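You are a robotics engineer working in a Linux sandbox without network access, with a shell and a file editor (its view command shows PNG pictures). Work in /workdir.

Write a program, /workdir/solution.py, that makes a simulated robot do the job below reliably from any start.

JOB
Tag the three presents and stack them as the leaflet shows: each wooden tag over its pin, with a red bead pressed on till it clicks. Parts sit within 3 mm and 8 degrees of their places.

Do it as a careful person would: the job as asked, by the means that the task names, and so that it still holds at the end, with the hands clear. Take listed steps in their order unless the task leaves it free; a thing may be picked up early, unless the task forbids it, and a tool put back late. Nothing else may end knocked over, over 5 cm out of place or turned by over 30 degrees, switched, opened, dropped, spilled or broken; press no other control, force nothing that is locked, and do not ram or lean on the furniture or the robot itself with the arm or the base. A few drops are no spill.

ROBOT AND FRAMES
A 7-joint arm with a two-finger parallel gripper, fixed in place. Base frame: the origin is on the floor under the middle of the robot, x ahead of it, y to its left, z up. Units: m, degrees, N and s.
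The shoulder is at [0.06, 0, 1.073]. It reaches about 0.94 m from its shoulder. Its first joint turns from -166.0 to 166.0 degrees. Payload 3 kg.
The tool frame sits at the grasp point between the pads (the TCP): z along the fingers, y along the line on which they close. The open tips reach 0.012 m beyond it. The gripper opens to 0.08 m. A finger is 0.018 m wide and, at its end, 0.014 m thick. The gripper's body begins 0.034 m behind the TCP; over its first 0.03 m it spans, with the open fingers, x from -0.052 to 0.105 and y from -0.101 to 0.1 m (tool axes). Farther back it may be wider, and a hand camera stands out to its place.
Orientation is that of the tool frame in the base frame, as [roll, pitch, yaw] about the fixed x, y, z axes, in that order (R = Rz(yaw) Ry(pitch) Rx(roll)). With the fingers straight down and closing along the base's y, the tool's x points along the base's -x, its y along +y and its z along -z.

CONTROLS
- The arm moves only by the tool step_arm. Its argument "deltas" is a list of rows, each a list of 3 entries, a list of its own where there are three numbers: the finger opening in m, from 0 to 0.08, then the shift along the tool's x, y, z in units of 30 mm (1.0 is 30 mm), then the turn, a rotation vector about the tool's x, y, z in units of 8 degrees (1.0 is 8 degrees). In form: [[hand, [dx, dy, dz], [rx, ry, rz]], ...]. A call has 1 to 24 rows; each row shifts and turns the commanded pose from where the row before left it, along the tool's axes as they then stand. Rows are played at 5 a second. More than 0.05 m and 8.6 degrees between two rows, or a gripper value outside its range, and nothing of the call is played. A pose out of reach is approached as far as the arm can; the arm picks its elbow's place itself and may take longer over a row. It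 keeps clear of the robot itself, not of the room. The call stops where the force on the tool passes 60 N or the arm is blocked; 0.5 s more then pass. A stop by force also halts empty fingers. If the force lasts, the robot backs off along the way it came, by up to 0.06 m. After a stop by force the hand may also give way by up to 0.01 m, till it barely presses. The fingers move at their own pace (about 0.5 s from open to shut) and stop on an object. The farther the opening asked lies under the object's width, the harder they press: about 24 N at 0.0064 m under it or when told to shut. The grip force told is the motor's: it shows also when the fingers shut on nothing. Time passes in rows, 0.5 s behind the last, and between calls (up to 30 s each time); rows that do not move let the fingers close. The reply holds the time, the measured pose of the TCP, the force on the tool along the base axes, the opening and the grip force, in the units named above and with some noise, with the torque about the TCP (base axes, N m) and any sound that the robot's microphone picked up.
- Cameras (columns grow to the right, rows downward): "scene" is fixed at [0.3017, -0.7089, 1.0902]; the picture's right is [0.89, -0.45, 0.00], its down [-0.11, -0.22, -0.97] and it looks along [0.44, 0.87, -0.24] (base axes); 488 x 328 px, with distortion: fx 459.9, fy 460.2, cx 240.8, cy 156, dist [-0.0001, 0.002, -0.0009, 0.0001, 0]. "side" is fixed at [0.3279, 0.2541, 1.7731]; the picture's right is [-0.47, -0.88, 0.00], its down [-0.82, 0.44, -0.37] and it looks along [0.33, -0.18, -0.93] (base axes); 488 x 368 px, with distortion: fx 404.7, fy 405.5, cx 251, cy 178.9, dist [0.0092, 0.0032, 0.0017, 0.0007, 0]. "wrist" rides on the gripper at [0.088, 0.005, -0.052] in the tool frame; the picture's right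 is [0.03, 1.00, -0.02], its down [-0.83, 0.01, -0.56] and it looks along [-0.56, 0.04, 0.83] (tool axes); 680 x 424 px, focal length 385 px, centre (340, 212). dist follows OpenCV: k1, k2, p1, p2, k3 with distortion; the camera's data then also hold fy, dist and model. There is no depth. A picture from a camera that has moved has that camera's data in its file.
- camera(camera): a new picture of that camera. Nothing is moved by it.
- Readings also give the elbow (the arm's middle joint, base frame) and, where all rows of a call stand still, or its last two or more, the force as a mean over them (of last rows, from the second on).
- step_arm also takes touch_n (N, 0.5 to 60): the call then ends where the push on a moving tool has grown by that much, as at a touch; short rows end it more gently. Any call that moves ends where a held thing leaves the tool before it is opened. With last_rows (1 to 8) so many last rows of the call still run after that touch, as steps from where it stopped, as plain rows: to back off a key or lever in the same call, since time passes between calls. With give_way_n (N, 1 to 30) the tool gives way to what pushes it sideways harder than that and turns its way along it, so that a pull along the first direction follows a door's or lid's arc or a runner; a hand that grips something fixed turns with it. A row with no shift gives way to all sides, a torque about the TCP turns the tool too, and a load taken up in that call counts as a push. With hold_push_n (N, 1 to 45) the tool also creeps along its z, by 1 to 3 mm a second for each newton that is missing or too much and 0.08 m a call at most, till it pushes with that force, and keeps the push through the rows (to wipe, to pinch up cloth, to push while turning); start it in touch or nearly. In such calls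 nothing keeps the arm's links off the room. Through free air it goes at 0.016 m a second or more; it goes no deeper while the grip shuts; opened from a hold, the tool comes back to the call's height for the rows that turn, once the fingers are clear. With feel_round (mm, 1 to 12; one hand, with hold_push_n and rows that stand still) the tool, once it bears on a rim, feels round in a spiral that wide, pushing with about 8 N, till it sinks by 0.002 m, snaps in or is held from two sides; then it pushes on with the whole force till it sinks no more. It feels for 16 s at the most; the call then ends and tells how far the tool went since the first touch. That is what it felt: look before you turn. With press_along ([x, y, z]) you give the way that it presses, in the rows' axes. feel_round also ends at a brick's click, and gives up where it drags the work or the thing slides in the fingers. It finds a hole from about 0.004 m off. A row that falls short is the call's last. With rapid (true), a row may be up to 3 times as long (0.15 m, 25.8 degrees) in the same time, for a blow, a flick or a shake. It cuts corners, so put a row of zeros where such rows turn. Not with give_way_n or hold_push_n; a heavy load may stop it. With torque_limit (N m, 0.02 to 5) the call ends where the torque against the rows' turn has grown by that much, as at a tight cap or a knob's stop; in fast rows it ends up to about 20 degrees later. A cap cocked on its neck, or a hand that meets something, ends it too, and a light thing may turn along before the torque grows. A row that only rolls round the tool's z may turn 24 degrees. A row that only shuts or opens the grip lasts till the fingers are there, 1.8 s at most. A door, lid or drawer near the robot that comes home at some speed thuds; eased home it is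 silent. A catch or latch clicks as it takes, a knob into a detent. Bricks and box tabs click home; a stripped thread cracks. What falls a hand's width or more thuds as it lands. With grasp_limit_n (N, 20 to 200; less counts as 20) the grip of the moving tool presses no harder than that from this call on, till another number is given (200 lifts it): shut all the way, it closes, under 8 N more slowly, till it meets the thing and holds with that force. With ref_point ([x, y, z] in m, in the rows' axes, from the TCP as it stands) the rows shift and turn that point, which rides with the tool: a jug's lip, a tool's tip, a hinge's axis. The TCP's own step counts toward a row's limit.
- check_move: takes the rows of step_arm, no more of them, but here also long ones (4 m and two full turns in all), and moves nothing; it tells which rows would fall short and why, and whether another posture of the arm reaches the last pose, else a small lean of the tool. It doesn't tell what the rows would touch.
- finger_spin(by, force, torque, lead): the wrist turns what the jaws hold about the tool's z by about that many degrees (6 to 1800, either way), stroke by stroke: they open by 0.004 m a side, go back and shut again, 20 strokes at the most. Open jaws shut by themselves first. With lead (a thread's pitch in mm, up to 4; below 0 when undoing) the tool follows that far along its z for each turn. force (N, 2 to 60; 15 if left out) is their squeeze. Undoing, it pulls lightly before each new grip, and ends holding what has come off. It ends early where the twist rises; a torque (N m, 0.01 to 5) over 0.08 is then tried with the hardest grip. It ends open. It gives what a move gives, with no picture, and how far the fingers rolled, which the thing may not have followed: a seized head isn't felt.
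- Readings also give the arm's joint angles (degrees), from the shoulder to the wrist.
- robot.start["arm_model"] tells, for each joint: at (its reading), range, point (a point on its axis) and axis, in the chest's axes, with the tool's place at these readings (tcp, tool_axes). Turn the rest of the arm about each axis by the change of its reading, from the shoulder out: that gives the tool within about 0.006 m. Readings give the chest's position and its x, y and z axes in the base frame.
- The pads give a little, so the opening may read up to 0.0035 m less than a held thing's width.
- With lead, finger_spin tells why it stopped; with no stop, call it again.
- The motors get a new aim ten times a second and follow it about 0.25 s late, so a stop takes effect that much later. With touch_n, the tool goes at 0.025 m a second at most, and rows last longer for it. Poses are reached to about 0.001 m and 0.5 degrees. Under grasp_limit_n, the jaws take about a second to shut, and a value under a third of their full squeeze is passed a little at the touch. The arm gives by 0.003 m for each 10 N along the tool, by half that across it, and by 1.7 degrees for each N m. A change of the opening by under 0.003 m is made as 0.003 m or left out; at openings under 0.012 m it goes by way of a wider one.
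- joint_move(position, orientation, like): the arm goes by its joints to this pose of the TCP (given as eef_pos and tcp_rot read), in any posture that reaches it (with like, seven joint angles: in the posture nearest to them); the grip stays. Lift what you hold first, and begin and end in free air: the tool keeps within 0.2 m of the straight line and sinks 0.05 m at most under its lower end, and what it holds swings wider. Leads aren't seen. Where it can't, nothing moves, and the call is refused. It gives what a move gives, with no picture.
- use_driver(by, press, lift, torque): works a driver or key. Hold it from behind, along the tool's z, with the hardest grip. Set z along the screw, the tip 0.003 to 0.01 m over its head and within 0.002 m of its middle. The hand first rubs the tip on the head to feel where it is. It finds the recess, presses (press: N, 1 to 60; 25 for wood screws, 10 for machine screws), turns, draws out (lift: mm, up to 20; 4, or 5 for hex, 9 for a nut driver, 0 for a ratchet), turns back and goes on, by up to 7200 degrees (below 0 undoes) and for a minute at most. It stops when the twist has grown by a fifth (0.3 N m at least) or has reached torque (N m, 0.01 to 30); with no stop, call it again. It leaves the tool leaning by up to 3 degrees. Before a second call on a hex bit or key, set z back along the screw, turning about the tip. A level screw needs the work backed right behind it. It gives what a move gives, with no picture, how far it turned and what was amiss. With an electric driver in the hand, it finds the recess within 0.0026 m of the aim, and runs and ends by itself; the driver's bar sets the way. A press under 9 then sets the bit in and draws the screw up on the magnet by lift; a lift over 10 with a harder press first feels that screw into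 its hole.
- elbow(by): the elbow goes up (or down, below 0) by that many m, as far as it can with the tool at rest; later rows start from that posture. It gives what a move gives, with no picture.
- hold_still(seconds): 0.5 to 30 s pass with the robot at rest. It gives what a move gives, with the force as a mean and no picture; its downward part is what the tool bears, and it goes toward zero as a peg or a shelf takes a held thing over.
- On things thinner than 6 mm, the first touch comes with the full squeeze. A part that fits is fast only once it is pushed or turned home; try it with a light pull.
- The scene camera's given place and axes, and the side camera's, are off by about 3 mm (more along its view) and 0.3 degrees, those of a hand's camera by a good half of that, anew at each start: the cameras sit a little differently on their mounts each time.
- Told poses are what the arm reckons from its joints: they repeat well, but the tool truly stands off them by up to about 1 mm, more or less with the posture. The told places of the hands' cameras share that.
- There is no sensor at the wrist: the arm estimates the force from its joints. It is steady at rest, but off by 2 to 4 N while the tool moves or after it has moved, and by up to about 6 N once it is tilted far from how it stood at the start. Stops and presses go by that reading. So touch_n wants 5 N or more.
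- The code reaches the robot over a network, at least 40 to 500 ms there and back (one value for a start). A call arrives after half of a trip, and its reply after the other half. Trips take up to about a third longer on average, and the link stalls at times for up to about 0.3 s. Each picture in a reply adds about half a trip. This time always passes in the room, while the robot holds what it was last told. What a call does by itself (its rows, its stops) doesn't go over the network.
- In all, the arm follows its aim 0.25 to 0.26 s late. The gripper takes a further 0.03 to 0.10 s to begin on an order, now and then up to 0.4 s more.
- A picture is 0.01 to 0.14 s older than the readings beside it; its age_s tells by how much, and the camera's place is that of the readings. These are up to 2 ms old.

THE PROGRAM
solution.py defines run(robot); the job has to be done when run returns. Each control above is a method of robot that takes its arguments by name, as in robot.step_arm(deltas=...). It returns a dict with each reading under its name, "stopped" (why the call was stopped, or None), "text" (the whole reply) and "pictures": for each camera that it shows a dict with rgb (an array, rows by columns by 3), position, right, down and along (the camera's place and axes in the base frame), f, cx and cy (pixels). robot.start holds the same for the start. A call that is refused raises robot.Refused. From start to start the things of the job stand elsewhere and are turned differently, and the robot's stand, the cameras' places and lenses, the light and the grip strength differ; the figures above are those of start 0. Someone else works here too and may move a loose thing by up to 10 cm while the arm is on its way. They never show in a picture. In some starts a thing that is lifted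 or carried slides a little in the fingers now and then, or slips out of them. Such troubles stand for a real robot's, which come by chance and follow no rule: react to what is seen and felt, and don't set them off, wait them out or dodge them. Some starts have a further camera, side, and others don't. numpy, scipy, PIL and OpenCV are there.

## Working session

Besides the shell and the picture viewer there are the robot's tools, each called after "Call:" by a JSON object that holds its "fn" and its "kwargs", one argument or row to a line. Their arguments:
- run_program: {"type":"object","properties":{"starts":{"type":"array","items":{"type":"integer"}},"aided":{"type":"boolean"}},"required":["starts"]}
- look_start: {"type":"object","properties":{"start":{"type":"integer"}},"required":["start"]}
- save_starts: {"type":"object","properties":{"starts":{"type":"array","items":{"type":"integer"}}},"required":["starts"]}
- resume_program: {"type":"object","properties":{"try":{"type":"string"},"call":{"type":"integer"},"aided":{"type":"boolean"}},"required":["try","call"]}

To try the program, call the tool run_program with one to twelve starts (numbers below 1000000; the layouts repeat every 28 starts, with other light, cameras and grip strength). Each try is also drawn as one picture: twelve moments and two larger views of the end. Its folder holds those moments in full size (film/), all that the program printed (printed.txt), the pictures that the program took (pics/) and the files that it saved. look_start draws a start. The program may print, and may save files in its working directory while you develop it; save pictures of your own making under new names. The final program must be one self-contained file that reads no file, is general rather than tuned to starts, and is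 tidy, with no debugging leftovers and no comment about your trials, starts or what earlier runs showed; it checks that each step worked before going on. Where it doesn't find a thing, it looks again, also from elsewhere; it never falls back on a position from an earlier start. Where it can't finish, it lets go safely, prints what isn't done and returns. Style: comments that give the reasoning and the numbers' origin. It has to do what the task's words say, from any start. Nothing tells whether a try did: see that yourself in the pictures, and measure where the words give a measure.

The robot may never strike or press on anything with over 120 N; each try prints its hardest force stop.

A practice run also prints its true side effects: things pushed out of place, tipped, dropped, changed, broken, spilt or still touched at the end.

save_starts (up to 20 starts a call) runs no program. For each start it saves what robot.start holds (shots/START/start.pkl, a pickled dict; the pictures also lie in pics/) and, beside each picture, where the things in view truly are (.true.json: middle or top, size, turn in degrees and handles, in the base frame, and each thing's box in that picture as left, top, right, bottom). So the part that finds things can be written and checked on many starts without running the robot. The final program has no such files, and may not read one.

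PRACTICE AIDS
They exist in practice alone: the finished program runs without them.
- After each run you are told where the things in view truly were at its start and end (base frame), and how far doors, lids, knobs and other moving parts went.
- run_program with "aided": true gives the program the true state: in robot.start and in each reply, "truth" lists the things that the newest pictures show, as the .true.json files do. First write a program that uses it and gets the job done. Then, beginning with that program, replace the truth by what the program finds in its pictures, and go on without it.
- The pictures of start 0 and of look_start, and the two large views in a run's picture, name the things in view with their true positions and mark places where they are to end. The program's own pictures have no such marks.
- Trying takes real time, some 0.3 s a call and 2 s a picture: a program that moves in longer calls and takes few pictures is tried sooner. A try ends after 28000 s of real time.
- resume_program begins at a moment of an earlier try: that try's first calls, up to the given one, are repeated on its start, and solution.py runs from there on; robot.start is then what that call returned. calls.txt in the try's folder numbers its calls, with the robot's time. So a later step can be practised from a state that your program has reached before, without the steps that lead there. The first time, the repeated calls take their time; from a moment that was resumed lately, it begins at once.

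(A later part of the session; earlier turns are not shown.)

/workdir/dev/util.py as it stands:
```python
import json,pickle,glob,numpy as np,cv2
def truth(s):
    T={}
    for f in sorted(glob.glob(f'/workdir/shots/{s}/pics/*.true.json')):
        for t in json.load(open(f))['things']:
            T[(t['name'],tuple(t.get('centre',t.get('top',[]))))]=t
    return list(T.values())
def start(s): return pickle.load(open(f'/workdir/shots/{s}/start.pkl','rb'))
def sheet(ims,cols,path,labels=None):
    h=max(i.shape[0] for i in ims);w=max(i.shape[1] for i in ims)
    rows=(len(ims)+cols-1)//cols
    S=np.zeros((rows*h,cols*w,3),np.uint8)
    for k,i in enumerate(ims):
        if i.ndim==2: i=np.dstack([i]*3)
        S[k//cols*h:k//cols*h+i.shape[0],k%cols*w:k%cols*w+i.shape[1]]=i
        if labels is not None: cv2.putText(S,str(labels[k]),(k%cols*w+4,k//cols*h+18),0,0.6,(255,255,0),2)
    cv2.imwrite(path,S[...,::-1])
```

```bash
cd /workdir; python3 -c "
import pickle,numpy as np,glob
np.set_printoptions(suppress=True,linewidth=200)
L=pickle.load(open(glob.glob('runs/006*/log.pkl')[0],'rb'))['a']
c=np.zeros(3);last=np.zeros(3)+9
for i,(d,p,r,q,e) in enumerate(L):
    c+=d; p=(np.array(p)-[.7,0,.9])*1000
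    if np.abs(p-last).max()>0.15: print(i,np.round(c,1),np.round(p,1),q,np.round((np.array(e)-L[0][4])*1000,1))
    last=p
"; python3 -c "import matplotlib; print(matplotlib.__version__)"; python3 -c "import cv2,scipy,numpy;print(cv2.__version__,scipy.__version__,numpy.__version__)"; free -g
```

```text
0 [0. 0. 0.] [-0.6 -0.3  0.4] [22.9, 29.9, -25.0, 106.4, 16.7, 47.3, -10.7] [0. 0. 0.]
2 [0.4 0.  0. ] [ 0.3 -1.   0. ] [22.8, 30.1, -25.0, 106.2, 16.7, 47.4, -10.7] [ 1.2  0.1 -0.9]
3 [0.6 0.  0. ] [ 0.4 -0.9  0.3] [22.8, 30.1, -25.0, 106.2, 16.7, 47.4, -10.7] [ 1.2  0.1 -0.9]
4 [0.8 0.  0. ] [0.6 0.1 0.2] [22.8, 30.1, -25.0, 106.1, 16.7, 47.4, -10.6] [ 1.   1.1 -1. ]
8 [1.6 0.  0. ] [ 1.5 -0.5  0.2] [22.7, 30.3, -24.9, 105.8, 16.7, 47.5, -10.7] [ 1.9  0.1 -1.8]
9 [1.8 0.  0. ] [ 1.6 -0.5  0.4] [22.7, 30.3, -24.9, 105.8, 16.7, 47.5, -10.7] [ 1.9  0.1 -1.8]
13 [2.6 0.  0. ] [ 2.8 -0.9  0.2] [22.7, 30.4, -24.9, 105.6, 16.7, 47.6, -10.7] [ 2.9 -0.2 -1.8]
15 [3. 0. 0.] [2.9 0.2 0.1] [22.7, 30.5, -24.9, 105.5, 16.7, 47.7, -10.6] [ 2.7  1.  -2.8]
19 [3.8 0.  0. ] [ 3.9 -0.4  0.1] [22.6, 30.6, -24.8, 105.3, 16.8, 47.8, -10.7] [ 2.7  1.  -2.8]
23 [3.4 0.  0. ] [ 2.8 -0.   0.1] [22.7, 30.4, -24.9, 105.5, 16.7, 47.6, -10.6] [ 3.   0.7 -1.7]
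29 [2.2 0.  0. ] [ 1.9 -0.3 -0.1] [22.7, 30.3, -24.9, 105.7, 16.7, 47.5, -10.7] [ 2.   0.1 -1.9]
33 [1.4 0.  0. ] [1.1 0.1 0. ] [22.8, 30.2, -24.9, 106.0, 16.7, 47.4, -10.6] [ 1.8  0.9 -0.9]
34 [1.2 0.  0. ] [ 1.   0.1 -0.2] [22.8, 30.2, -24.9, 106.0, 16.7, 47.4, -10.6] [ 1.9  1.  -1.9]
37 [0.6 0.  0. ] [ 0.5 -1.  -0.3] [22.7, 30.1, -24.9, 106.1, 16.7, 47.4, -10.7] [ 0.8 -0.2 -0.8]
38 [0.4 0.  0. ] [-0.1 -0.3  0.1] [22.8, 30.0, -24.9, 106.3, 16.6, 47.3, -10.6] [ 0.8 -0.2 -0.8]
39 [0.2 0.  0. ] [-0.2 -0.3 -0.1] [22.8, 30.0, -24.9, 106.3, 16.6, 47.3, -10.6] [ 0.8 -0.2 -0.8]
43 [-0.   0.6  0. ] [0.1 0.5 0. ] [22.8, 30.1, -24.9, 106.2, 16.6, 47.4, -10.5] [ 1.2  0.9 -1. ]
47 [-0.   1.4  0. ] [-0.9  1.1  0.3] [22.9, 29.9, -24.9, 106.4, 16.6, 47.2, -10.5] [-0.2  1.   0. ]
48 [-0.   1.6  0. ] [-0.9  1.   0.1] [22.9, 29.9, -24.9, 106.4, 16.6, 47.2, -10.5] [-0.2  1.   0. ]
49 [-0.   1.8  0. ] [-0.3  1.9 -0.1] [22.9, 30.0, -24.9, 106.3, 16.6, 47.3, -10.4] [ 0.9  1.1 -1. ]
54 [-0.   2.8  0. ] [ 0.1  2.6 -0.1] [23.0, 30.0, -24.8, 106.2, 16.6, 47.3, -10.3] [ 0.9  1.1 -1. ]
58 [-0.   3.6  0. ] [-0.4  3.1  0.3] [23.1, 29.9, -24.8, 106.4, 16.5, 47.2, -10.3] [0.  1.  0.1]
59 [-0.   3.8  0. ] [-0.2  4.  -0.1] [23.1, 30.0, -24.8, 106.3, 16.5, 47.3, -10.2] [-0.2  2.  -0.8]
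63 [-0.   3.4  0. ] [-0.8  2.9  0.3] [23.0, 29.9, -24.8, 106.4, 16.5, 47.2, -10.3] [-0.2  1.   0.2]
64 [-0.   3.2  0. ] [-0.8  3.1  0.3] [23.0, 29.9, -24.8, 106.4, 16.5, 47.2, -10.3] [-0.2  1.   0.2]
66 [-0.   2.8  0. ] [ 0.1  2.4 -0.2] [22.9, 30.0, -24.8, 106.2, 16.6, 47.4, -10.3] [ 0.9  1.1 -1.1]
68 [-0.   2.4  0. ] [-0.2  1.5  0. ] [22.9, 29.9, -24.8, 106.3, 16.6, 47.3, -10.4] [ 0.9  1.1 -1.1]
74 [-0.   1.2  0. ] [-0.7  0.7  0.2] [22.8, 29.9, -24.8, 106.4, 16.5, 47.2, -10.5] [-0.2 -0.1  0.1]
77 [-0.   0.6  0. ] [0.3 0.3 0. ] [22.8, 30.0, -24.8, 106.2, 16.6, 47.4, -10.5] [ 0.9  0.1 -1. ]
78 [-0.   0.4  0. ] [0.3 0.3 0.2] [22.8, 30.0, -24.8, 106.2, 16.6, 47.4, -10.5] [ 0.9  0.1 -1. ]
80 [-0. -0.  0.] [-0.3 -0.8  0.2] [22.7, 29.9, -24.8, 106.3, 16.6, 47.3, -10.6] [ 0.9  0.1 -1. ]
83 [-0.  -0.   0.6] [-0.2 -0.6  1.4] [22.7, 29.8, -24.9, 106.3, 16.5, 47.4, -10.6] [-0.1 -0.1 -0.1]
84 [-0.  -0.   0.8] [-0.3 -0.6  1.2] [22.7, 29.9, -24.9, 106.3, 16.5, 47.4, -10.6] [-0.1 -0.1 -0.1]
88 [-0.  -0.   1.6] [-0.1 -0.8  2.1] [22.8, 29.7, -24.9, 106.3, 16.4, 47.5, -10.5] [-0.1 -0.1 -0.1]
93 [-0.  -0.   2.6] [-0.1 -0.7  3.3] [22.8, 29.6, -24.9, 106.3, 16.4, 47.6, -10.5] [0. 0. 1.]
98 [-0.  -0.   3.6] [-0.2 -0.5  4.2] [22.8, 29.6, -25.0, 106.3, 16.3, 47.7, -10.5] [-1.  -0.9  1.1]
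104 [-0.  -0.   3.2] [-0.2 -0.8  3.3] [22.7, 29.7, -24.9, 106.3, 16.4, 47.6, -10.5] [-0.1 -0.1  1.2]
109 [-0.  -0.   2.2] [-0.2 -0.8  2.2] [22.7, 29.8, -24.9, 106.3, 16.4, 47.5, -10.5] [-0.1  0.1  0.1]
110 [-0. -0.  2.] [-0.2 -0.8  2.4] [22.7, 29.7, -24.9, 106.3, 16.4, 47.5, -10.5] [-0.1  0.1  0.1]
114 [-0.  -0.   1.2] [-0.1 -0.8  1.2] [22.7, 29.8, -24.8, 106.3, 16.5, 47.4, -10.6] [-0.1  0.1  0.1]
118 [-0.  -0.   0.4] [-0.2 -0.7  0.1] [22.7, 29.9, -24.8, 106.3, 16.5, 47.3, -10.6] [ 0.9  0.  -0.9]
119 [-0.  -0.   0.2] [-0.2 -0.8  0.3] [22.7, 29.9, -24.8, 106.3, 16.5, 47.3, -10.6] [ 0.9  0.  -0.9]
123 [ 0.6 -0.  -0. ] [0.1 0.3 0.2] [22.7, 30.0, -24.8, 106.2, 16.5, 47.4, -10.5] [ 0.9  0.  -0.9]
125 [ 1. -0. -0.] [ 1.  -0.3  0.1] [22.6, 30.1, -24.7, 106.0, 16.6, 47.5, -10.6] [ 1.7  0.1 -0.7]
126 [ 1.2 -0.  -0. ] [ 1.1 -0.3  0.3] [22.6, 30.1, -24.7, 106.0, 16.5, 47.5, -10.6] [ 1.7  0.1 -0.7]
131 [ 2.2 -0.  -0. ] [ 2.  -0.9  0.2] [22.5, 30.3, -24.7, 105.7, 16.6, 47.6, -10.6] [ 1.9  0.  -1.9]
132 [ 2.4 -0.  -0. ] [ 2.1 -0.9  0.4] [22.5, 30.3, -24.7, 105.7, 16.6, 47.6, -10.6] [ 1.9  0.  -1.9]
133 [ 2.6 -0.  -0. ] [2.3 0.1 0.2] [22.5, 30.3, -24.7, 105.6, 16.6, 47.6, -10.5] [ 1.9  0.  -1.9]
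140 [ 2. -0. -0.] [ 2.2 -0.6  0.4] [22.5, 30.3, -24.7, 105.7, 16.6, 47.5, -10.6] [ 1.9  0.  -1.9]
141 [ 1.8 -0.  -0. ] [ 2.2 -0.3  0.2] [22.5, 30.3, -24.7, 105.7, 16.6, 47.5, -10.5] [ 1.9  0.  -1.9]
143 [ 1.4 -0.  -0. ] [1.2 0.3 0.4] [22.6, 30.1, -24.7, 105.9, 16.5, 47.4, -10.5] [ 1.7  0.1 -0.9]
144 [ 1.2 -0.  -0. ] [1.2 0.3 0.2] [22.6, 30.2, -24.7, 105.9, 16.5, 47.4, -10.5] [ 1.7  0.1 -0.9]
145 [ 1. -0. -0.] [ 0.8 -0.7  0.2] [22.5, 30.1, -24.7, 106.1, 16.5, 47.4, -10.6] [ 0.8  0.1 -1. ]
148 [ 0.4 -0.  -0. ] [ 0.  -0.3  0.4] [22.6, 29.9, -24.7, 106.3, 16.5, 47.3, -10.5] [ 0.8  0.1 -1. ]
149 [ 0.2 -0.  -0. ] [-0.1 -0.4  0.2] [22.6, 29.9, -24.7, 106.3, 16.5, 47.3, -10.5] [ 0.8  0.1 -1. ]
151 [-0. -0. -5.] [-0.1 -0.1 -5.2] [22.5, 30.5, -24.5, 106.3, 16.7, 46.8, -10.7] [ 2.8 -0.1 -3. ]
152 [-0. -0.  0.] [-0.3 -0.5  0.7] [22.6, 29.9, -24.7, 106.3, 16.4, 47.3, -10.5] [0.9 0.1 0.2]
153 [-0. -0. -5.] [-0.1 -0.3 -4.8] [22.4, 30.4, -24.4, 106.3, 16.7, 46.8, -10.6] [ 3.1 -0.1 -1.8]
154 [-0. -0.  0.] [-0.1 -0.5  0. ] [22.5, 29.9, -24.6, 106.3, 16.4, 47.3, -10.5] [ 0.6 -0.9 -0.8]
155 [-0. -0. -5.] [-0.1 -0.3 -4.9] [22.3, 30.4, -24.4, 106.3, 16.6, 46.8, -10.6] [ 2.8 -0.1 -1.9]
156 [-0. -0.  0.] [-0.4 -0.5 -0.2] [22.4, 29.9, -24.5, 106.3, 16.3, 47.2, -10.5] [ 0.8 -1.  -0.9]
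157 [-0. -0. -5.] [-0.3 -0.3 -5.1] [22.3, 30.4, -24.3, 106.4, 16.6, 46.7, -10.6] [ 2.8 -0.1 -2. ]
158 [-0. -0.  0.] [-0.5 -0.4  0. ] [22.4, 29.9, -24.5, 106.3, 16.3, 47.3, -10.4] [ 0.7 -1.   0.2]
159 [-0. -0. -5.] [-0.2 -0.5 -4.6] [22.2, 30.3, -24.2, 106.4, 16.5, 46.8, -10.6] [ 3.   0.2 -1.8]
160 [-0. -0.  0.] [-0.5 -0.5 -0.2] [22.3, 29.9, -24.4, 106.3, 16.2, 47.2, -10.4] [ 0.9 -1.1  0.2]
161 [-0. -0. -5.] [-0.1 -0.1 -4.7] [22.2, 30.3, -24.2, 106.4, 16.5, 46.8, -10.5] [ 2.9 -1.  -2. ]
162 [-0. -0.  0.] [-0.2 -0.3  0.2] [22.3, 29.8, -24.3, 106.3, 16.2, 47.2, -10.4] [ 1.  -0.9  0.1]
163 [-0. -0. -5.] [-0.2 -0.4 -4.8] [22.1, 30.3, -24.1, 106.3, 16.4, 46.8, -10.5] [ 2.8 -1.1 -1.9]
164 [-0. -0.  0.] [-0.1 -0.4  0.2] [22.2, 29.8, -24.3, 106.3, 16.1, 47.2, -10.3] [ 0.9 -1.1  0.1]
165 [-0. -0. -5.] [-0.1 -0.2 -4.5] [22.1, 30.3, -24.0, 106.4, 16.4, 46.8, -10.4] [ 2.9 -1.1 -2. ]
166 [-0. -0.  0.] [-0.2 -0.3  0. ] [22.2, 29.8, -24.2, 106.3, 16.1, 47.2, -10.3] [ 1.  -1.1  0.2]
167 [-0. -0. -1.] [-0.2 -0.2 -1.2] [22.1, 29.9, -24.1, 106.3, 16.2, 47.1, -10.3] [ 0.9 -0.9 -1. ]
168 [-0. -0. -2.] [-0.5 -0.1 -2.1] [22.1, 30.0, -24.1, 106.4, 16.2, 47.0, -10.3] [ 1.9 -0.9 -0.9]
169 [-0. -0. -3.] [-0.1 -0.  -3.2] [22.1, 30.1, -24.0, 106.4, 16.2, 46.9, -10.4] [ 1.9 -0.9 -1.9]
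170 [-0. -0. -4.] [-0.2 -0.1 -4.4] [22.0, 30.2, -24.0, 106.4, 16.3, 46.8, -10.4] [ 1.9 -0.9 -1.9]
171 [-0. -0. -5.] [-0.3 -0.2 -5.1] [22.0, 30.3, -24.0, 106.4, 16.3, 46.7, -10.4] [ 2.9 -0.9 -2. ]
172 [-0. -0. -6.] [-0.2  0.2 -6.4] [22.0, 30.4, -23.9, 106.4, 16.4, 46.6, -10.5] [ 3.1 -1.1 -2.9]
174 [-0. -0. -8.] [-0.3  0.  -7.9] [21.9, 30.6, -23.8, 106.4, 16.5, 46.4, -10.5] [ 3.8 -1.1 -3. ]
175 [-0. -0. -9.] [-0.3 -0.1 -8.2] [21.9, 30.6, -23.8, 106.4, 16.5, 46.4, -10.5] [ 3.8 -1.1 -3. ]
176 [ -0.  -0. -10.] [-0.5 -0.1 -9. ] [21.9, 30.7, -23.8, 106.4, 16.5, 46.3, -10.6] [ 3.9 -1.  -3.9]
177 [ -0.  -0. -11.] [ -0.2   0.1 -10.2] [21.8, 30.8, -23.7, 106.4, 16.6, 46.2, -10.6] [ 5.  -1.1 -3.8]
178 [ -0.  -0. -12.] [ -0.3   0.1 -11.7] [21.8, 30.9, -23.7, 106.4, 16.7, 46.0, -10.6] [ 5.  -0.1 -5. ]
4.12.0 1.16.1 2.3.5
               total        used        free      shared  buff/cache   available
Mem:               3           0           3           0           0           3
Swap:              0           0           0Traceback (most recent call last):
  File "<string>", line 1, in <module>
    import matplotlib; print(matplotlib.__version__)
    ^^^^^^^^^^^^^^^^^
ModuleNotFoundError: No module named 'matplotlib'
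```

```bash
cd /workdir; cat > dev/base1.py <<'E'
import numpy as np, cv2, json, os, sys, pickle
from scipy.spatial.transform import Rotation as Rot
def rpy(a): return Rot.from_euler('xyz',a,degrees=True).as_matrix()
def Rz(d): return Rot.from_euler('z',d,degrees=True).as_matrix()
def Ry(d): return Rot.from_euler('y',d,degrees=True).as_matrix()
def Rx(d): return Rot.from_euler('x',d,degrees=True).as_matrix()
def rv(v): return Rot.from_rotvec(v).as_matrix()
DOWN=np.diag([-1.,1,-1])
def tool(head,pitch=0): return Rz(head)@Ry(-pitch)@DOWN
def az(p): return np.degrees(np.arctan2(p[1],p[0]-.06))
def split(p,R):
    z=R[:,2]; ax=np.cross([0,0,-1],z); n=np.linalg.norm(ax)
    t=ax/max(n,1e-9)*np.arctan2(n,-z[2]); M=rv(-t)@R
    h=np.degrees(np.arctan2(-M[1,0],-M[0,0])); a=az(p)
    return a+(h-a+135)%360-135,t
class Arm:
    def __init__(s,robot):
        s.r=robot; s.take(robot.start); s.w=0.08; s.sync()
        w=robot.start['pictures']['wrist']; s.ct=s.R.T@(w['position']-s.p); s.cR=s.R.T@np.c_[w['right'],w['down'],w['along']]
        s.pics=[]
    def sync(s): s.cp,s.cr=s.p.copy(),s.R.copy()
    def take(s,o):
        s.o=o; s.p=np.array(o['eef_pos']); s.R=rpy(o['tcp_rot']); return o
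    def go(s,p,R=None,step=0.04,tail=1,quiet=True,**k):
        R=s.cr if R is None else R; p=np.array(p,float)
        h0,t0=split(s.cp,s.cr);h1,t1=split(p,R)
        n=int(max(1,np.ceil(np.linalg.norm(p-s.cp)/step),np.ceil(np.hypot(h1-h0,np.degrees(np.linalg.norm(t1-t0)))/7)))
        rows=[];p0=s.cp.copy()
        for i in range(1,n+1):
            f=i/n;pi=p0+(p-p0)*f;Ri=rv(t0+(t1-t0)*f)@Rz(h0+(h1-h0)*f)@DOWN
            rows.append([s.w,list(s.cr.T@(pi-s.cp)/.03),list(Rot.from_matrix(s.cr.T@Ri).as_rotvec(degrees=True)/8)]); s.cp,s.cr=pi,Ri
        rows+=[[s.w,[0,0,0],[0,0,0]]]*tail
        for i in range(0,len(rows),24):
            o=s.take(s.r.step_arm(deltas=rows[i:i+24],**k))
            if o['stopped']: print('stopped',o['stopped']); s.sync(); break
        if not quiet or np.linalg.norm(s.p-p)>.003: print('go',np.round(p,4),'err',np.round((s.p-p)*1000,1),np.round(np.degrees(Rot.from_matrix(s.R@R.T).as_rotvec()),2),o['joint angles'],o['force'],o['t'])
        if np.linalg.norm(s.p-p)>.004: s.sync()
        return o
    def look(s,target,dist,head,pitch,name=''):
        R=tool(head,pitch); c=np.array(target)-R@s.cR[:,2]*dist
        s.go(c-R@s.ct,R)
        return s.snap(name)
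    def snap(s,name=''):
        o=s.r.camera(camera='wrist'); s.pics.append(dict(name=name,pic=o['pictures']['wrist'],p=s.p,R=s.R,truth=o.get('truth'),w=s.o['gripper_width'],q=s.o['joint angles'])); return o
    def grip(s,w,**k):
        s.w=w; o=s.take(s.r.step_arm(deltas=[[w,[0,0,0],[0,0,0]]]*2,**k)); print('grip',w,o['gripper_width'],o['grasp_force'],o['force'],o['stopped']); return o
    def save(s): pickle.dump(s.pics,open('pics.pkl','wb'))
E
cat dev/base1.py > solution.py; cat >> solution.py <<'E'
def run(robot):
    a=Arm(robot); T=robot.start['truth']
    for t in T[:7]:
        c=np.array(t['centre']); c[2]=t['foot_top_z'][1]; n=t['name']; A=az(c)
        d=0.26 if 'brown' in n else 0.17 if 'present' in n else 0.15
        a.go([*a.cp[:2],1.0]); a.go([*c[:2],1.0],tool(A-90))
        for h in (-90,-30,30,90,150,195): a.look(c,d,A+h,0,n)
        for h in (180,120,70,-80): a.look(c,d,A+h,-30,n)
        if 'present' in n:
            pin=c+Rz(t['yaw'])@{'b':[-.075,.017,0],'l':[0,.042,0],'t':[0,.035,0]}[n[0] if n[0]=='b' else n[1]]
            for h in (-80,0,80): a.go(pin+[0,0,.03],tool(A+h)); a.snap(n+' pin')
    a.save()
E
```

```text
(no output)
```

Call:
{"fn": "run_program", "kwargs": {
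  "starts": [2,30,58],
  "aided": true
}}

```text
start 2: the program ran to its end; ended at 272 s after 173 calls; force stops 0; side effects: none; picture: runs/007_start2/film.png
truly, at the start (base frame, m): big brown present middle [0.31, 0.388, 0.784], turned -174.0 degrees; slim green present middle [0.135, 0.502, 0.784], turned 170.0 degrees; starry present middle [0.007, 0.635, 0.784], turned 8.0 degrees; reindeer tag middle [0.639, 0.439, 0.766], turned -28.0 degrees; nutcracker tag middle [0.555, 0.45, 0.766], turned -174.0 degrees; candy cane tag middle [0.485, 0.47, 0.766], turned 179.0 degrees; red bead middle [0.467, 0.306, 0.764], turned -117.0 degrees; red bead middle [0.673, 0.367, 0.756], turned 151.0 degrees; red bead middle [0.57, 0.309, 0.764], turned 43.0 degrees; tagging board middle [0.316, 0.454, 0.756], turned -14.0 degrees; succulent middle [0.801, 0.236, 0.801], turned 136.0 degrees
truly, at the end (base frame, m): big brown present middle [0.31, 0.388, 0.784], turned -174.0 degrees; slim green present middle [0.135, 0.502, 0.784], turned 170.0 degrees; starry present middle [0.007, 0.635, 0.784], turned 8.0 degrees; reindeer tag middle [0.639, 0.439, 0.766], turned -28.0 degrees; nutcracker tag middle [0.555, 0.45, 0.766], turned -174.0 degrees; candy cane tag middle [0.485, 0.47, 0.766], turned 179.0 degrees; red bead middle [0.467, 0.306, 0.764], turned -117.0 degrees; red bead middle [0.673, 0.367, 0.756], turned 151.0 degrees; red bead middle [0.57, 0.309, 0.764], turned 43.0 degrees; tagging board middle [0.316, 0.454, 0.756], turned -14.0 degrees; succulent middle [0.801, 0.236, 0.801], turned 136.0 degrees; brass candle cup middle [0.858, 0.463, 0.772], turned -14.0 degrees
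go [0.1306 0.4599 0.8912] err [0.7 7.9 4. ] [-6.42 -0.68  2.77] [-72.2, -4.6, 160.7, 154.7, 33.8, -3.1, -209.9] [0.5, 0.6, 0.0] 65.3
go [0.0963 0.4847 0.8912] err [13.3 -5.3  1.2] [-5.16  3.44 24.19] [-11.4, -25.2, 106.2, 150.6, 22.2, 9.2, -148.5] [1.2, -0.8, -0.2] 67.6
go [0.0124 0.593  0.8912] err [-1.3  6.   3. ] [-4.74 -1.75  1.98] [-62.6, -20.7, 161.8, 130.9, 35.4, 5.3, -209.9] [1.3, -0.8, -0.7] 112.0
go [-0.0267  0.6093  0.8912] err [30.1 -7.7  2.5] [-5.99  2.42 49.53] [-48.8, -23.5, 148.2, 130.2, 26.6, 7.9, -186.2] [0.8, -1.1, -0.3] 113.5
go [0.6399 0.4455 0.8413] err [0.7 2.3 2.6] [ 0.05 -0.13  0.33] [-109.4, -61.1, 131.8, 76.9, 47.4, 62.5, -51.8] [1.9, -0.1, 0.0] 150.9
go [0.6364 0.433  0.8413] err [0.8 2.4 2.6] [ 0.04 -0.28  0.23] [-122.2, -50.3, 152.8, 82.4, 25.8, 53.3, -208.8] [0.7, -0.5, -0.3] 159.0
go [0.606  0.4119 0.8282] err [7.2 7.1 5.8] [-5.47  3.81  2.38] [-124.4, -39.8, 163.7, 108.5, 35.0, 11.2, -208.1] [-0.7, -0.6, 0.0] 160.9
go [0.5246 0.4201 0.8282] err [10.3  9.4  6.3] [-9.28  6.41  4.8 ] [-118.2, -33.2, 163.1, 118.6, 32.4, 12.3, -209.2] [-0.3, -0.5, 0.6] 193.7
go [0.4576 0.4373 0.8282] err [10.2 10.7  6.8] [-11.12   6.3    5.17] [-111.5, -29.2, 162.8, 125.1, 32.3, 10.8, -209.8] [1.6, -0.5, 1.0] 226.8
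go [0.4339 0.2791 0.8332] err [15.9 10.7  8.9] [-12.04  10.08   6.79] [-119.9, -14.7, 162.3, 147.6, 28.9, 4.3, -209.6] [-0.1, -0.6, 0.5] 259.7

start 30: the program ran to its end; ended at 342 s after 173 calls; force stops 0; side effects: none; picture: runs/007_start30/film.png
truly, at the start (base frame, m): big brown present middle [0.31, 0.388, 0.784], turned -174.0 degrees; slim green present middle [0.135, 0.502, 0.784], turned 170.0 degrees; starry present middle [0.007, 0.635, 0.784], turned 8.0 degrees; reindeer tag middle [0.639, 0.439, 0.766], turned -28.0 degrees; nutcracker tag middle [0.555, 0.45, 0.766], turned -174.0 degrees; candy cane tag middle [0.485, 0.47, 0.766], turned 179.0 degrees; red bead middle [0.467, 0.306, 0.764], turned -117.0 degrees; red bead middle [0.673, 0.367, 0.756], turned 151.0 degrees; red bead middle [0.57, 0.309, 0.764], turned 43.0 degrees; tagging board middle [0.316, 0.454, 0.756], turned -14.0 degrees; tagging leaflet middle [0.386, 0.743, 0.881], turned -4.0 degrees
truly, at the end (base frame, m): big brown present middle [0.31, 0.388, 0.784], turned -174.0 degrees; slim green present middle [0.135, 0.502, 0.784], turned 170.0 degrees; starry present middle [0.007, 0.635, 0.784], turned 8.0 degrees; reindeer tag middle [0.639, 0.439, 0.766], turned -28.0 degrees; nutcracker tag middle [0.555, 0.45, 0.766], turned -174.0 degrees; candy cane tag middle [0.485, 0.47, 0.766], turned 179.0 degrees; red bead middle [0.467, 0.306, 0.764], turned -117.0 degrees; red bead middle [0.673, 0.367, 0.756], turned 151.0 degrees; red bead middle [0.57, 0.309, 0.764], turned 43.0 degrees; tagging board middle [0.316, 0.454, 0.756], turned -14.0 degrees; succulent middle [0.801, 0.236, 0.801], turned 136.0 degrees; brass candle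 cup middle [0.858, 0.463, 0.772], turned -14.0 degrees
go [0.1293 0.4639 0.8901] err [0.5 8.5 3.4] [-6.45 -0.96  2.93] [-72.4, -5.5, 161.2, 153.9, 34.0, -3.1, -209.9] [-0.4, -0.8, -0.4] 82.2
go [0.1277 0.4606 1.    ] err [ 3.  -0.1  0.2] [-0.23  0.28  2.  ] [-54.0, 11.7, 135.6, 139.3, -10.4, 49.9, -74.4] [0.5, -1.9, -2.7] 112.2
go [0.007 0.635 1.   ] err [-3.7 -3.8  0.3] [-0.25  0.48  2.23] [-46.7, -24.6, 136.7, 103.5, 19.8, 59.9, 75.5] [-0.1, -0.9, -2.3] 118.0
go [0.0102 0.5966 0.8901] err [-1.7  4.7  2.6] [-3.37 -1.56  0.77] [-63.3, -21.3, 163.3, 130.9, 36.4, 3.0, -209.4] [-0.6, -0.3, -1.7] 140.6
go [-0.0247  0.613   0.8901] err [ 27.7 -10.1   2.1] [-4.69  1.57 51.53] [-50.0, -23.9, 150.3, 130.1, 32.4, 5.7, -193.4] [0.8, -1.0, -0.6] 142.7
go [0.639 0.439 1.   ] err [0.4 2.4 1.8] [-0.12 -0.34  0.03] [-101.5, -58.7, 110.5, 73.1, 53.7, 81.9, 66.6] [0.2, -0.8, -0.9] 178.3
go [0.6413 0.4357 0.8387] err [1.1 2.5 2.1] [-0.18 -0.26  0.23] [-103.0, -69.5, 118.2, 77.2, 61.8, 69.0, 62.9] [-0.2, -1.6, -1.6] 180.5
go [0.643  0.4393 0.8387] err [1.1 2.9 1.5] [-0.09 -0.11  0.33] [-106.4, -65.7, 124.7, 76.3, 55.0, 65.9, 5.2] [-0.4, -0.2, -0.6] 184.2
go [0.6407 0.4427 0.8387] err [1.3 2.1 1.9] [-0.08 -0.18  0.33] [-109.7, -61.4, 132.0, 76.9, 47.3, 62.3, -52.0] [0.0, -0.9, -1.9] 187.9
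go [0.635  0.4387 0.8387] err [1.6 2.1 1.7] [-0.06 -0.31  0.33] [-114.7, -55.2, 142.1, 80.4, 36.8, 56.8, -168.3] [0.3, -1.4, -1.0] 195.3
go [0.6364 0.4359 0.8387] err [2.2 2.8 2. ] [-0.2  -0.1   0.43] [-121.9, -51.5, 152.3, 80.9, 26.4, 54.1, -208.8] [-0.1, -0.1, -1.5] 198.6
go [0.6075 0.4154 0.8271] err [5.6 5.  3.1] [-5.17  4.18  2.21] [-124.2, -40.5, 163.6, 107.9, 36.6, 11.4, -209.0] [-0.3, -0.5, -0.9] 201.3
go [0.5258 0.4237 0.8271] err [7.3 9.3 4.5] [-8.42  5.18  3.61] [-116.8, -34.0, 162.7, 118.7, 35.1, 10.0, -209.7] [0.2, -1.3, -1.7] 243.1
go [0.4585 0.4409 0.8271] err [10.5 11.1  5.3] [-11.36   5.99   5.31] [-110.8, -30.1, 162.3, 124.2, 32.3, 11.0, -209.7] [1.3, -1.1, -1.5] 284.9
go [0.4354 0.2825 0.8321] err [14.5 11.1  7.8] [-11.81  10.29   6.7 ] [-120.7, -15.3, 163.4, 147.0, 29.7, 4.3, -209.9] [0.7, -1.8, -0.7] 326.8

start 58: the program ran to its end; ended at 255 s after 173 calls; force stops 0; side effects: none; picture: runs/007_start58/film.png
truly, at the start (base frame, m): big brown present middle [0.31, 0.388, 0.784], turned -174.0 degrees; slim green present middle [0.135, 0.502, 0.784], turned 170.0 degrees; starry present middle [0.007, 0.635, 0.784], turned 8.0 degrees; reindeer tag middle [0.639, 0.439, 0.766], turned -28.0 degrees; nutcracker tag middle [0.555, 0.45, 0.766], turned -174.0 degrees; candy cane tag middle [0.485, 0.47, 0.766], turned 179.0 degrees; red bead middle [0.467, 0.306, 0.764], turned -117.0 degrees; red bead middle [0.673, 0.367, 0.756], turned 151.0 degrees; red bead middle [0.57, 0.309, 0.764], turned 43.0 degrees; tagging board middle [0.316, 0.454, 0.756], turned -14.0 degrees
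truly, at the end (base frame, m): big brown present middle [0.31, 0.388, 0.784], turned -174.0 degrees; slim green present middle [0.135, 0.502, 0.784], turned 170.0 degrees; starry present middle [0.007, 0.635, 0.784], turned 8.0 degrees; reindeer tag middle [0.639, 0.439, 0.766], turned -28.0 degrees; nutcracker tag middle [0.555, 0.45, 0.766], turned -174.0 degrees; candy cane tag middle [0.485, 0.47, 0.766], turned 179.0 degrees; red bead middle [0.467, 0.306, 0.764], turned -117.0 degrees; red bead middle [0.673, 0.367, 0.756], turned 151.0 degrees; red bead middle [0.57, 0.309, 0.764], turned 43.0 degrees; tagging board middle [0.316, 0.454, 0.756], turned -14.0 degrees; succulent middle [0.801, 0.236, 0.801], turned 136.0 degrees; brass candle cup middle [0.858, 0.463, 0.772], turned -14.0 degrees
go [0.1367 0.477  0.8934] err [-0.9  8.6  1.7] [-6.63 -0.76  2.93] [-73.7, -6.8, 161.5, 151.4, 33.3, -1.5, -209.9] [2.1, 2.2, -1.9] 60.8
go [0.1141 0.488  0.8934] err [ 8.3 -0.9  0.9] [-4.93  3.71 24.67] [-16.0, -23.7, 108.3, 149.5, 19.7, 8.4, -149.2] [1.3, 0.9, -0.5] 62.9
go [0.0144 0.611  0.8934] err [-2.2  4.9  1.5] [-3.54 -1.77  1.17] [-63.3, -22.8, 162.3, 128.0, 36.2, 4.9, -209.9] [2.3, 1.0, -1.4] 104.1
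go [0.0021 0.6697 0.84  ] err [-3.4 -0.2  1.1] [0.16 0.15 4.93] [-55.9, -44.2, 146.7, 97.1, 31.2, 48.0, 57.3] [3.0, 0.1, -1.0] 118.9
go [0.0021 0.6697 0.84  ] err [-3.2 -0.1  1. ] [0.26 0.34 5.03] [-56.5, -44.0, 147.4, 97.1, 30.8, 47.8, -22.7] [1.4, -0.2, -2.6] 122.2
go [0.0021 0.6697 0.84  ] err [-3.8 -0.3  0.8] [0.31 0.29 5.13] [-57.0, -43.7, 148.1, 97.3, 30.1, 47.5, -102.4] [0.9, 1.3, -2.6] 125.4
go [0.0021 0.6697 1.    ] err [-2.8 -1.1  1.2] [0.31 0.29 5.03] [-53.2, -30.1, 141.9, 94.1, 20.7, 62.6, -96.9] [1.7, 0.8, -2.0] 127.1
go [0.639 0.439 1.   ] err [15.4 55.9 -2.9] [0.59 0.23 4.93] [-111.8, -65.5, 114.2, 52.2, 56.8, 87.7, 69.9] [1.0, -0.7, -1.8] 135.0
go [0.6208 0.4184 0.8305] err [4.2 4.4 2.1] [-5.    3.81  2.46] [-124.9, -41.6, 163.5, 105.6, 36.3, 12.4, -209.3] [1.6, 2.0, -1.1] 151.3
go [0.5387 0.4278 0.8305] err [8.  8.5 2.2] [-8.43  5.3   3.75] [-118.9, -35.0, 163.7, 116.3, 32.8, 11.2, -208.6] [1.5, 1.2, 0.3] 182.1
go [0.4709 0.4464 0.8305] err [ 8.6 12.4  3.4] [-11.07   6.04   4.99] [-111.6, -31.2, 162.3, 121.9, 32.0, 12.1, -209.3] [1.4, 2.2, -1.8] 212.8
go [0.4487 0.2855 0.8355] err [16.3 13.1  3.3] [-12.49  11.28   7.72] [-121.7, -16.9, 162.9, 143.8, 27.7, 7.4, -209.9] [1.3, -0.5, -1.2] 243.6
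```

```bash
cd /workdir/dev; ls ../runs; python3 -c "
from util import *
ims=[]
for r in sorted(glob.glob('../runs/*/pics.pkl')):
    P=pickle.load(open(r,'rb'));print(len(P))
    ims+=[P[i]['pic']['rgb'] for i in (7,11,24,37,46,56,66,70,76)]
sheet([ims[j*9+i] for i in (0,1,2,5,7) for j in range(3)],3,'../v/a.png')
"
```

```text
002_start1
004_start0
005_start0
006_start0
007_start2
007_start30
007_start58
79
79
79
```

View /workdir/v/a.png

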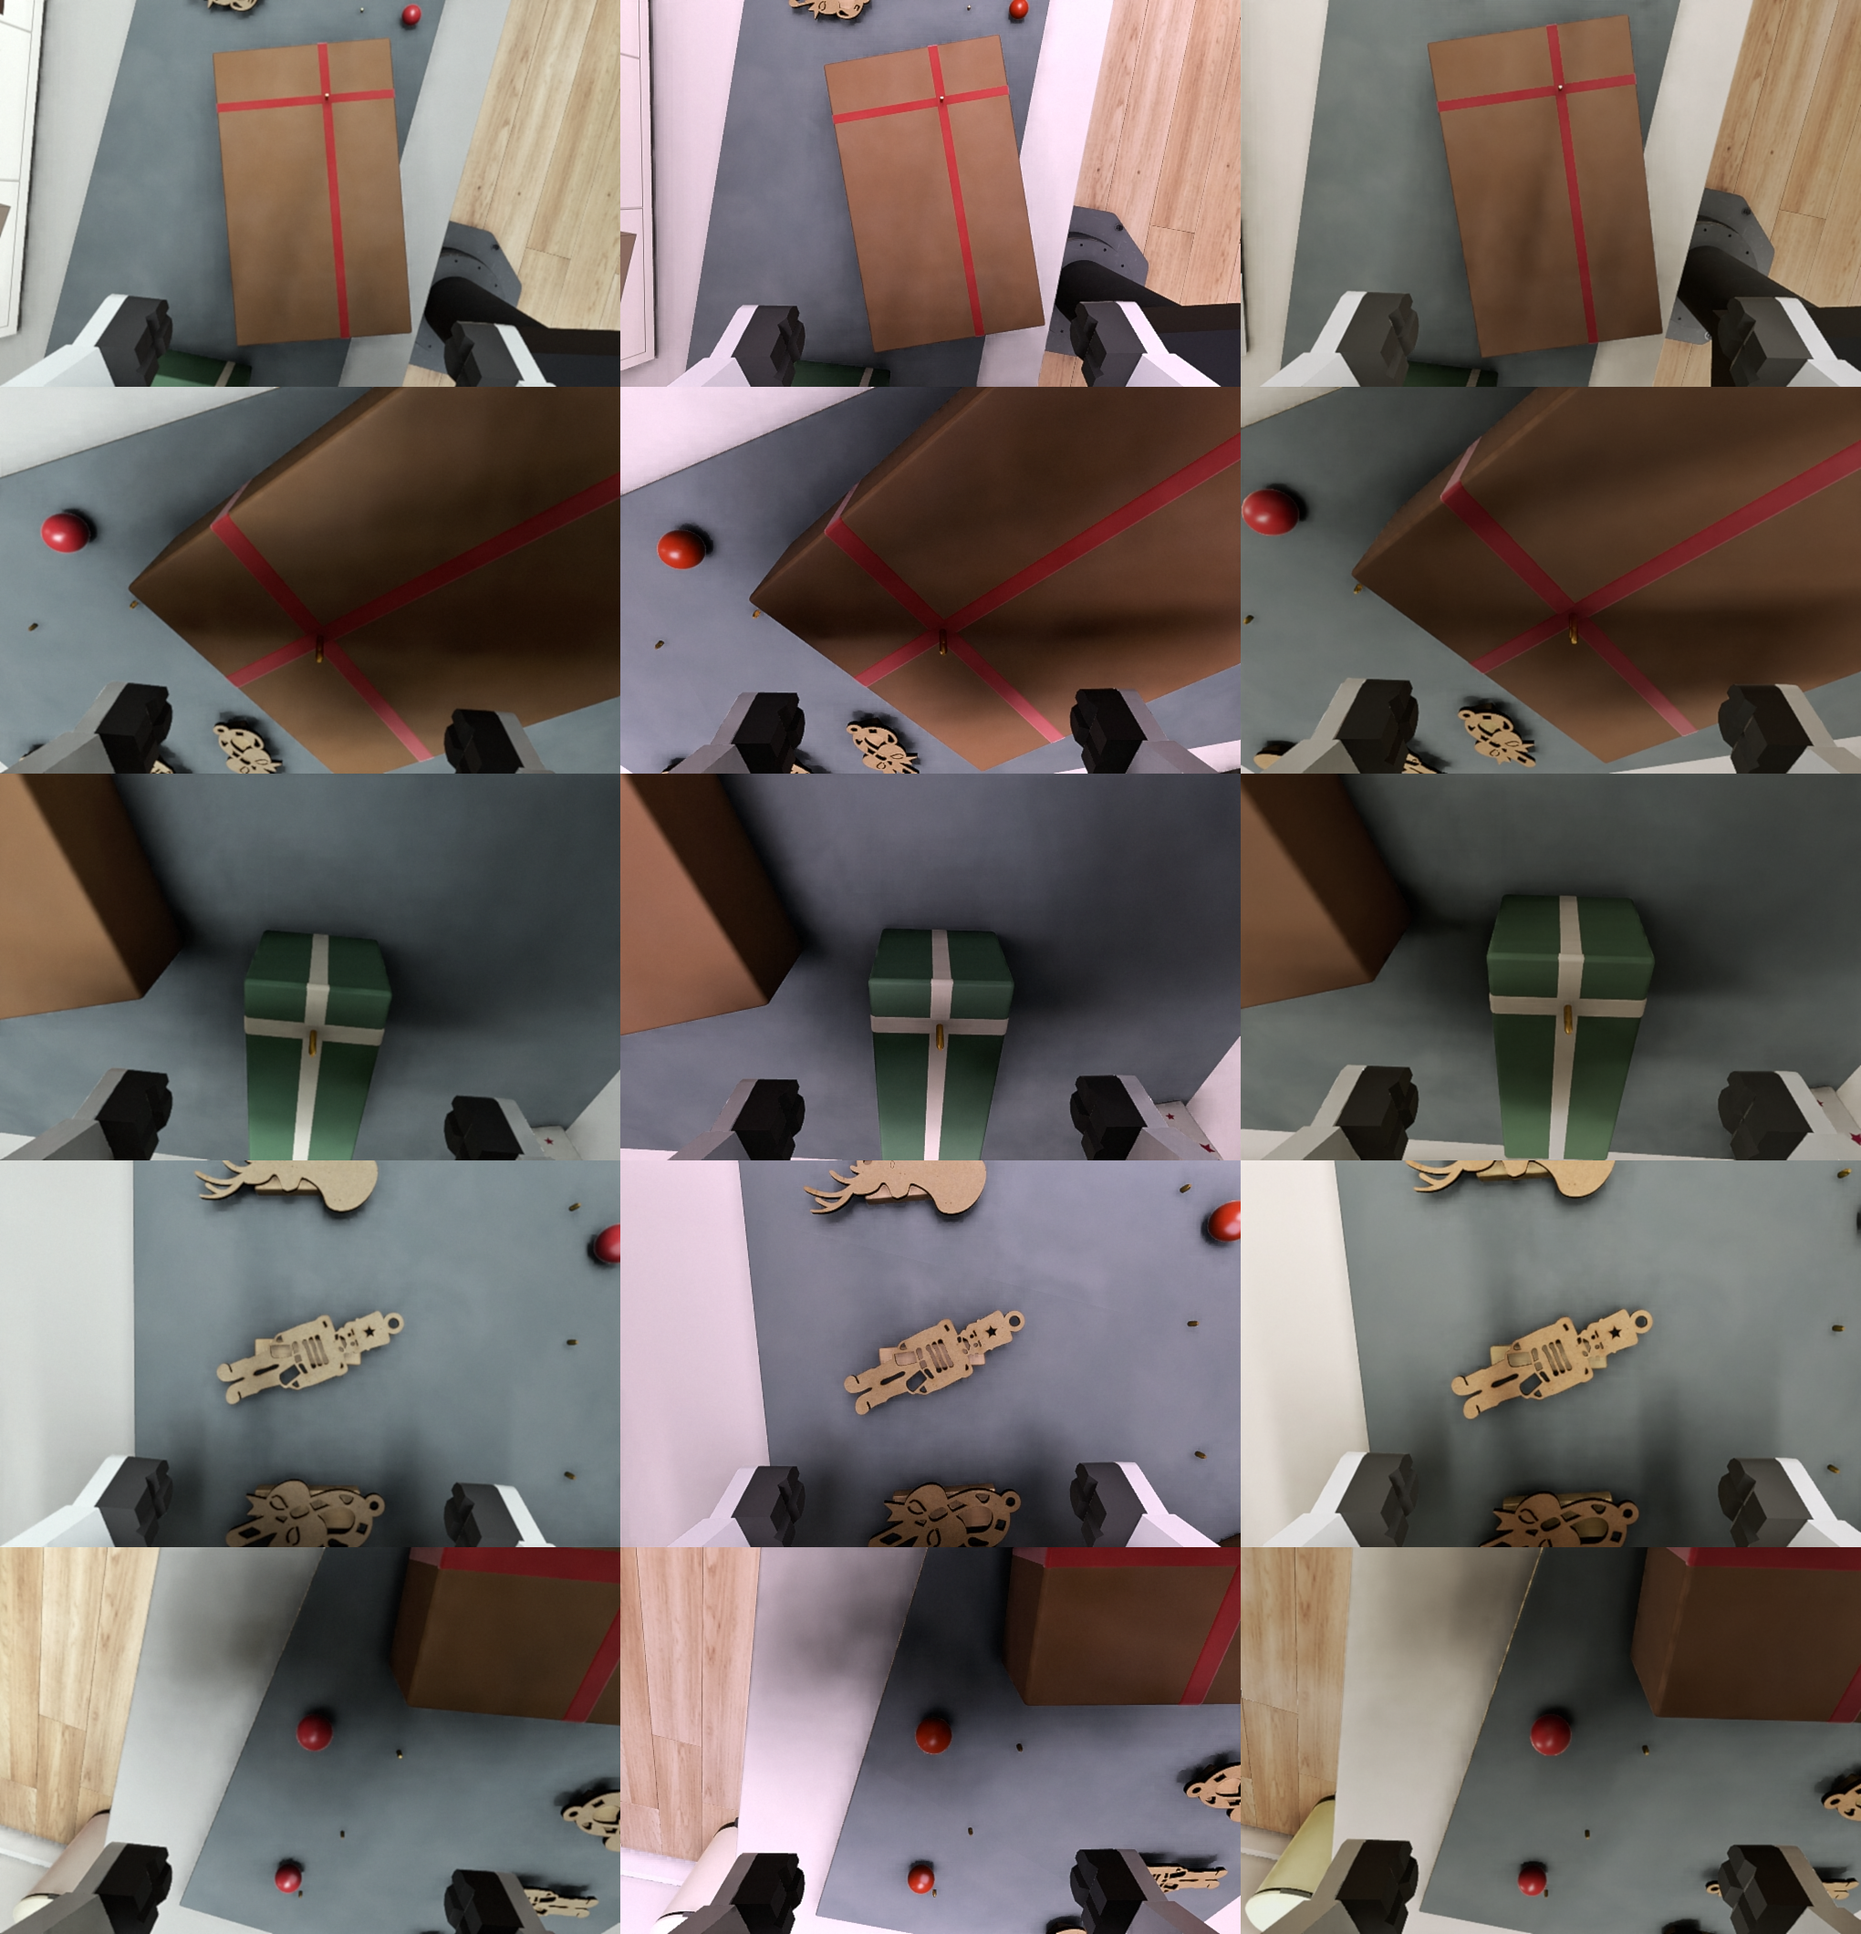

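```bash
cd /workdir/dev; cat > dims.py <<'E'
from util import *
from base1 import *
np.set_printoptions(suppress=True,precision=2,linewidth=200)
D={}
for s in range(28):
    T=truth(s)+(truth(s+28) if s<12 else []);b=T[0];k=b['size'][0]/.24
    for t in T:
        D.setdefault(t['name'],[]).append(np.r_[t['size'],np.array(t['foot_top_z'])-b['foot_top_z'][0]]/k*1000)
    c=np.array(b['centre']);R=Rz(b['yaw'])
    r=lambda p:round(np.hypot(p[0]-.06,p[1])*1000)
    print(s,'%.3f'%k,'rel yaw',round((b['yaw']-az(c)+180)%360-180),'pins',[r(c+R@v) for v in ([-.077,.018,0],[.003,.043,0],[.085,.035,0])],'pres',[r(t['centre']) for t in T[1:3]],'tags',[(r(t['centre']),round((t['yaw']+90-az(t['centre'])+180)%360-180)) for t in T[3:6]],'beads',[r(t['centre']) for t in T[6:9]])
for n,v in D.items(): print(n,len(v),np.mean(v,0))
ims=[]
for f in sorted(glob.glob('../runs/005_start0/pics/*wrist.png'))[2:6]: ims.append(cv2.resize(cv2.imread(f)[::-1,::-1,::-1],None,fx=1.4,fy=1.4,interpolation=cv2.INTER_CUBIC))
sheet(ims,2,'../v/a.png')
E
python3 dims.py
```

```text
0 0.975 rel yaw 175 pins [686, 605, 523] pres [659, 832] tags [(734, 24), (707, 12), (696, 8)] beads [623, 522, 589]
1 1.008 rel yaw 79 pins [577, 563, 593] pres [674, 821] tags [(727, -161), (704, -177), (681, -179)] beads [595, 528, 507]
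2 0.971 rel yaw 129 pins [501, 427, 384] pres [508, 637] tags [(727, 25), (669, -126), (634, -139)] beads [509, 714, 596]
3 0.975 rel yaw -101 pins [767, 773, 754] pres [754, 780] tags [(804, -154), (767, 50), (752, 3)] beads [592, 718, 700]
4 0.963 rel yaw 109 pins [744, 690, 674] pres [710, 843] tags [(809, 10), (781, 33), (760, -171)] beads [692, 612, 641]
5 0.967 rel yaw -33 pins [585, 664, 728] pres [864, 774] tags [(756, 8), (735, -162), (722, -19)] beads [675, 574, 688]
6 0.996 rel yaw -108 pins [790, 786, 758] pres [607, 772] tags [(788, -162), (764, -163), (751, 164)] beads [591, 611, 672]
7 1.008 rel yaw 94 pins [659, 624, 631] pres [543, 714] tags [(719, -170), (699, -6), (677, -167)] beads [610, 521, 639]
8 0.987 rel yaw -87 pins [626, 650, 651] pres [452, 731] tags [(700, -138), (667, -175), (638, 42)] beads [629, 589, 545]
9 0.971 rel yaw -168 pins [759, 688, 607] pres [629, 693] tags [(821, -172), (783, 9), (760, -171)] beads [629, 734, 674]
10 1.025 rel yaw -156 pins [744, 682, 606] pres [681, 809] tags [(725, -9), (706, -149), (696, -28)] beads [625, 531, 587]
11 0.971 rel yaw -96 pins [747, 760, 749] pres [603, 776] tags [(793, -173), (760, 30), (743, -147)] beads [701, 731, 672]
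12 0.992 rel yaw 0 pins [588, 669, 750] pres [776, 792] tags [(752, -162), (730, 179), (708, -172)] beads [681, 636, 549]
13 1.012 rel yaw -106 pins [691, 689, 664] pres [748, 699] tags [(742, -166), (719, -131), (699, -9)] beads [632, 536, 682]
14 1.025 rel yaw 174 pins [741, 660, 578] pres [762, 786] tags [(767, -157), (743, -147), (729, 172)] beads [642, 598, 643]
15 1.038 rel yaw -145 pins [740, 689, 621] pres [873, 779] tags [(807, 14), (777, -1), (771, 7)] beads [716, 680, 616]
16 1.017 rel yaw -13 pins [593, 676, 754] pres [738, 807] tags [(748, -159), (729, 2), (717, 168)] beads [595, 632, 687]
17 0.979 rel yaw 177 pins [863, 782, 700] pres [870, 797] tags [(827, 20), (806, 38), (793, -170)] beads [699, 786, 666]
18 0.979 rel yaw -11 pins [559, 643, 721] pres [778, 757] tags [(736, 3), (707, -9), (697, -177)] beads [604, 542, 658]
19 0.963 rel yaw 2 pins [563, 643, 725] pres [791, 662] tags [(811, 25), (790, 7), (766, -171)] beads [646, 662, 709]
20 0.979 rel yaw -124 pins [831, 806, 758] pres [899, 760] tags [(797, 29), (774, 28), (756, 15)] beads [685, 697, 646]
21 0.963 rel yaw 116 pins [704, 642, 616] pres [659, 855] tags [(808, -165), (776, -172), (764, -178)] beads [676, 722, 670]
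22 0.975 rel yaw -19 pins [554, 638, 711] pres [598, 752] tags [(769, -126), (734, -143), (716, 15)] beads [591, 652, 621]
23 1.008 rel yaw -136 pins [646, 605, 546] pres [537, 694] tags [(799, 48), (751, 38), (707, -155)] beads [628, 738, 764]
24 0.987 rel yaw -140 pins [704, 659, 595] pres [741, 683] tags [(791, -144), (760, 13), (742, 177)] beads [631, 801, 758]
25 0.996 rel yaw -2 pins [676, 758, 839] pres [771, 889] tags [(799, -140), (771, -170), (761, -163)] beads [714, 617, 618]
26 1.012 rel yaw -158 pins [727, 663, 586] pres [658, 812] tags [(753, -157), (722, 37), (699, -149)] beads [532, 667, 630]
27 1.008 rel yaw -96 pins [708, 720, 708] pres [780, 790] tags [(720, 3), (699, -1), (696, -1)] beads [586, 606, 533]
big brown present 40 [240.   144.06  55.3    0.    55.2 ]
slim green present 40 [ 51.76 124.75  55.3   -0.64  54.86]
starry present 40 [ 51.76 110.3   55.3   -1.45  55.78]
reindeer tag 40 [54.29 78.17  3.03  7.63 10.56]
nutcracker tag 40 [27.73 85.5   3.03  7.63 10.59]
candy cane tag 40 [36.04 72.81  3.03  7.63 10.56]
red bead 120 [17.19 17.19 15.57 -0.5  14.98]
spray bottle 1 [110.08  57.52 267.77  -7.93 258.84]
tagging board 16 [729.85 278.56  16.28  -8.65   7.64]
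succulent 2 [ 86.71  86.71 108.39  -8.77  99.61]
tagging leaflet 2 [428.97 197.12 270.66  -8.69 262.49]
```

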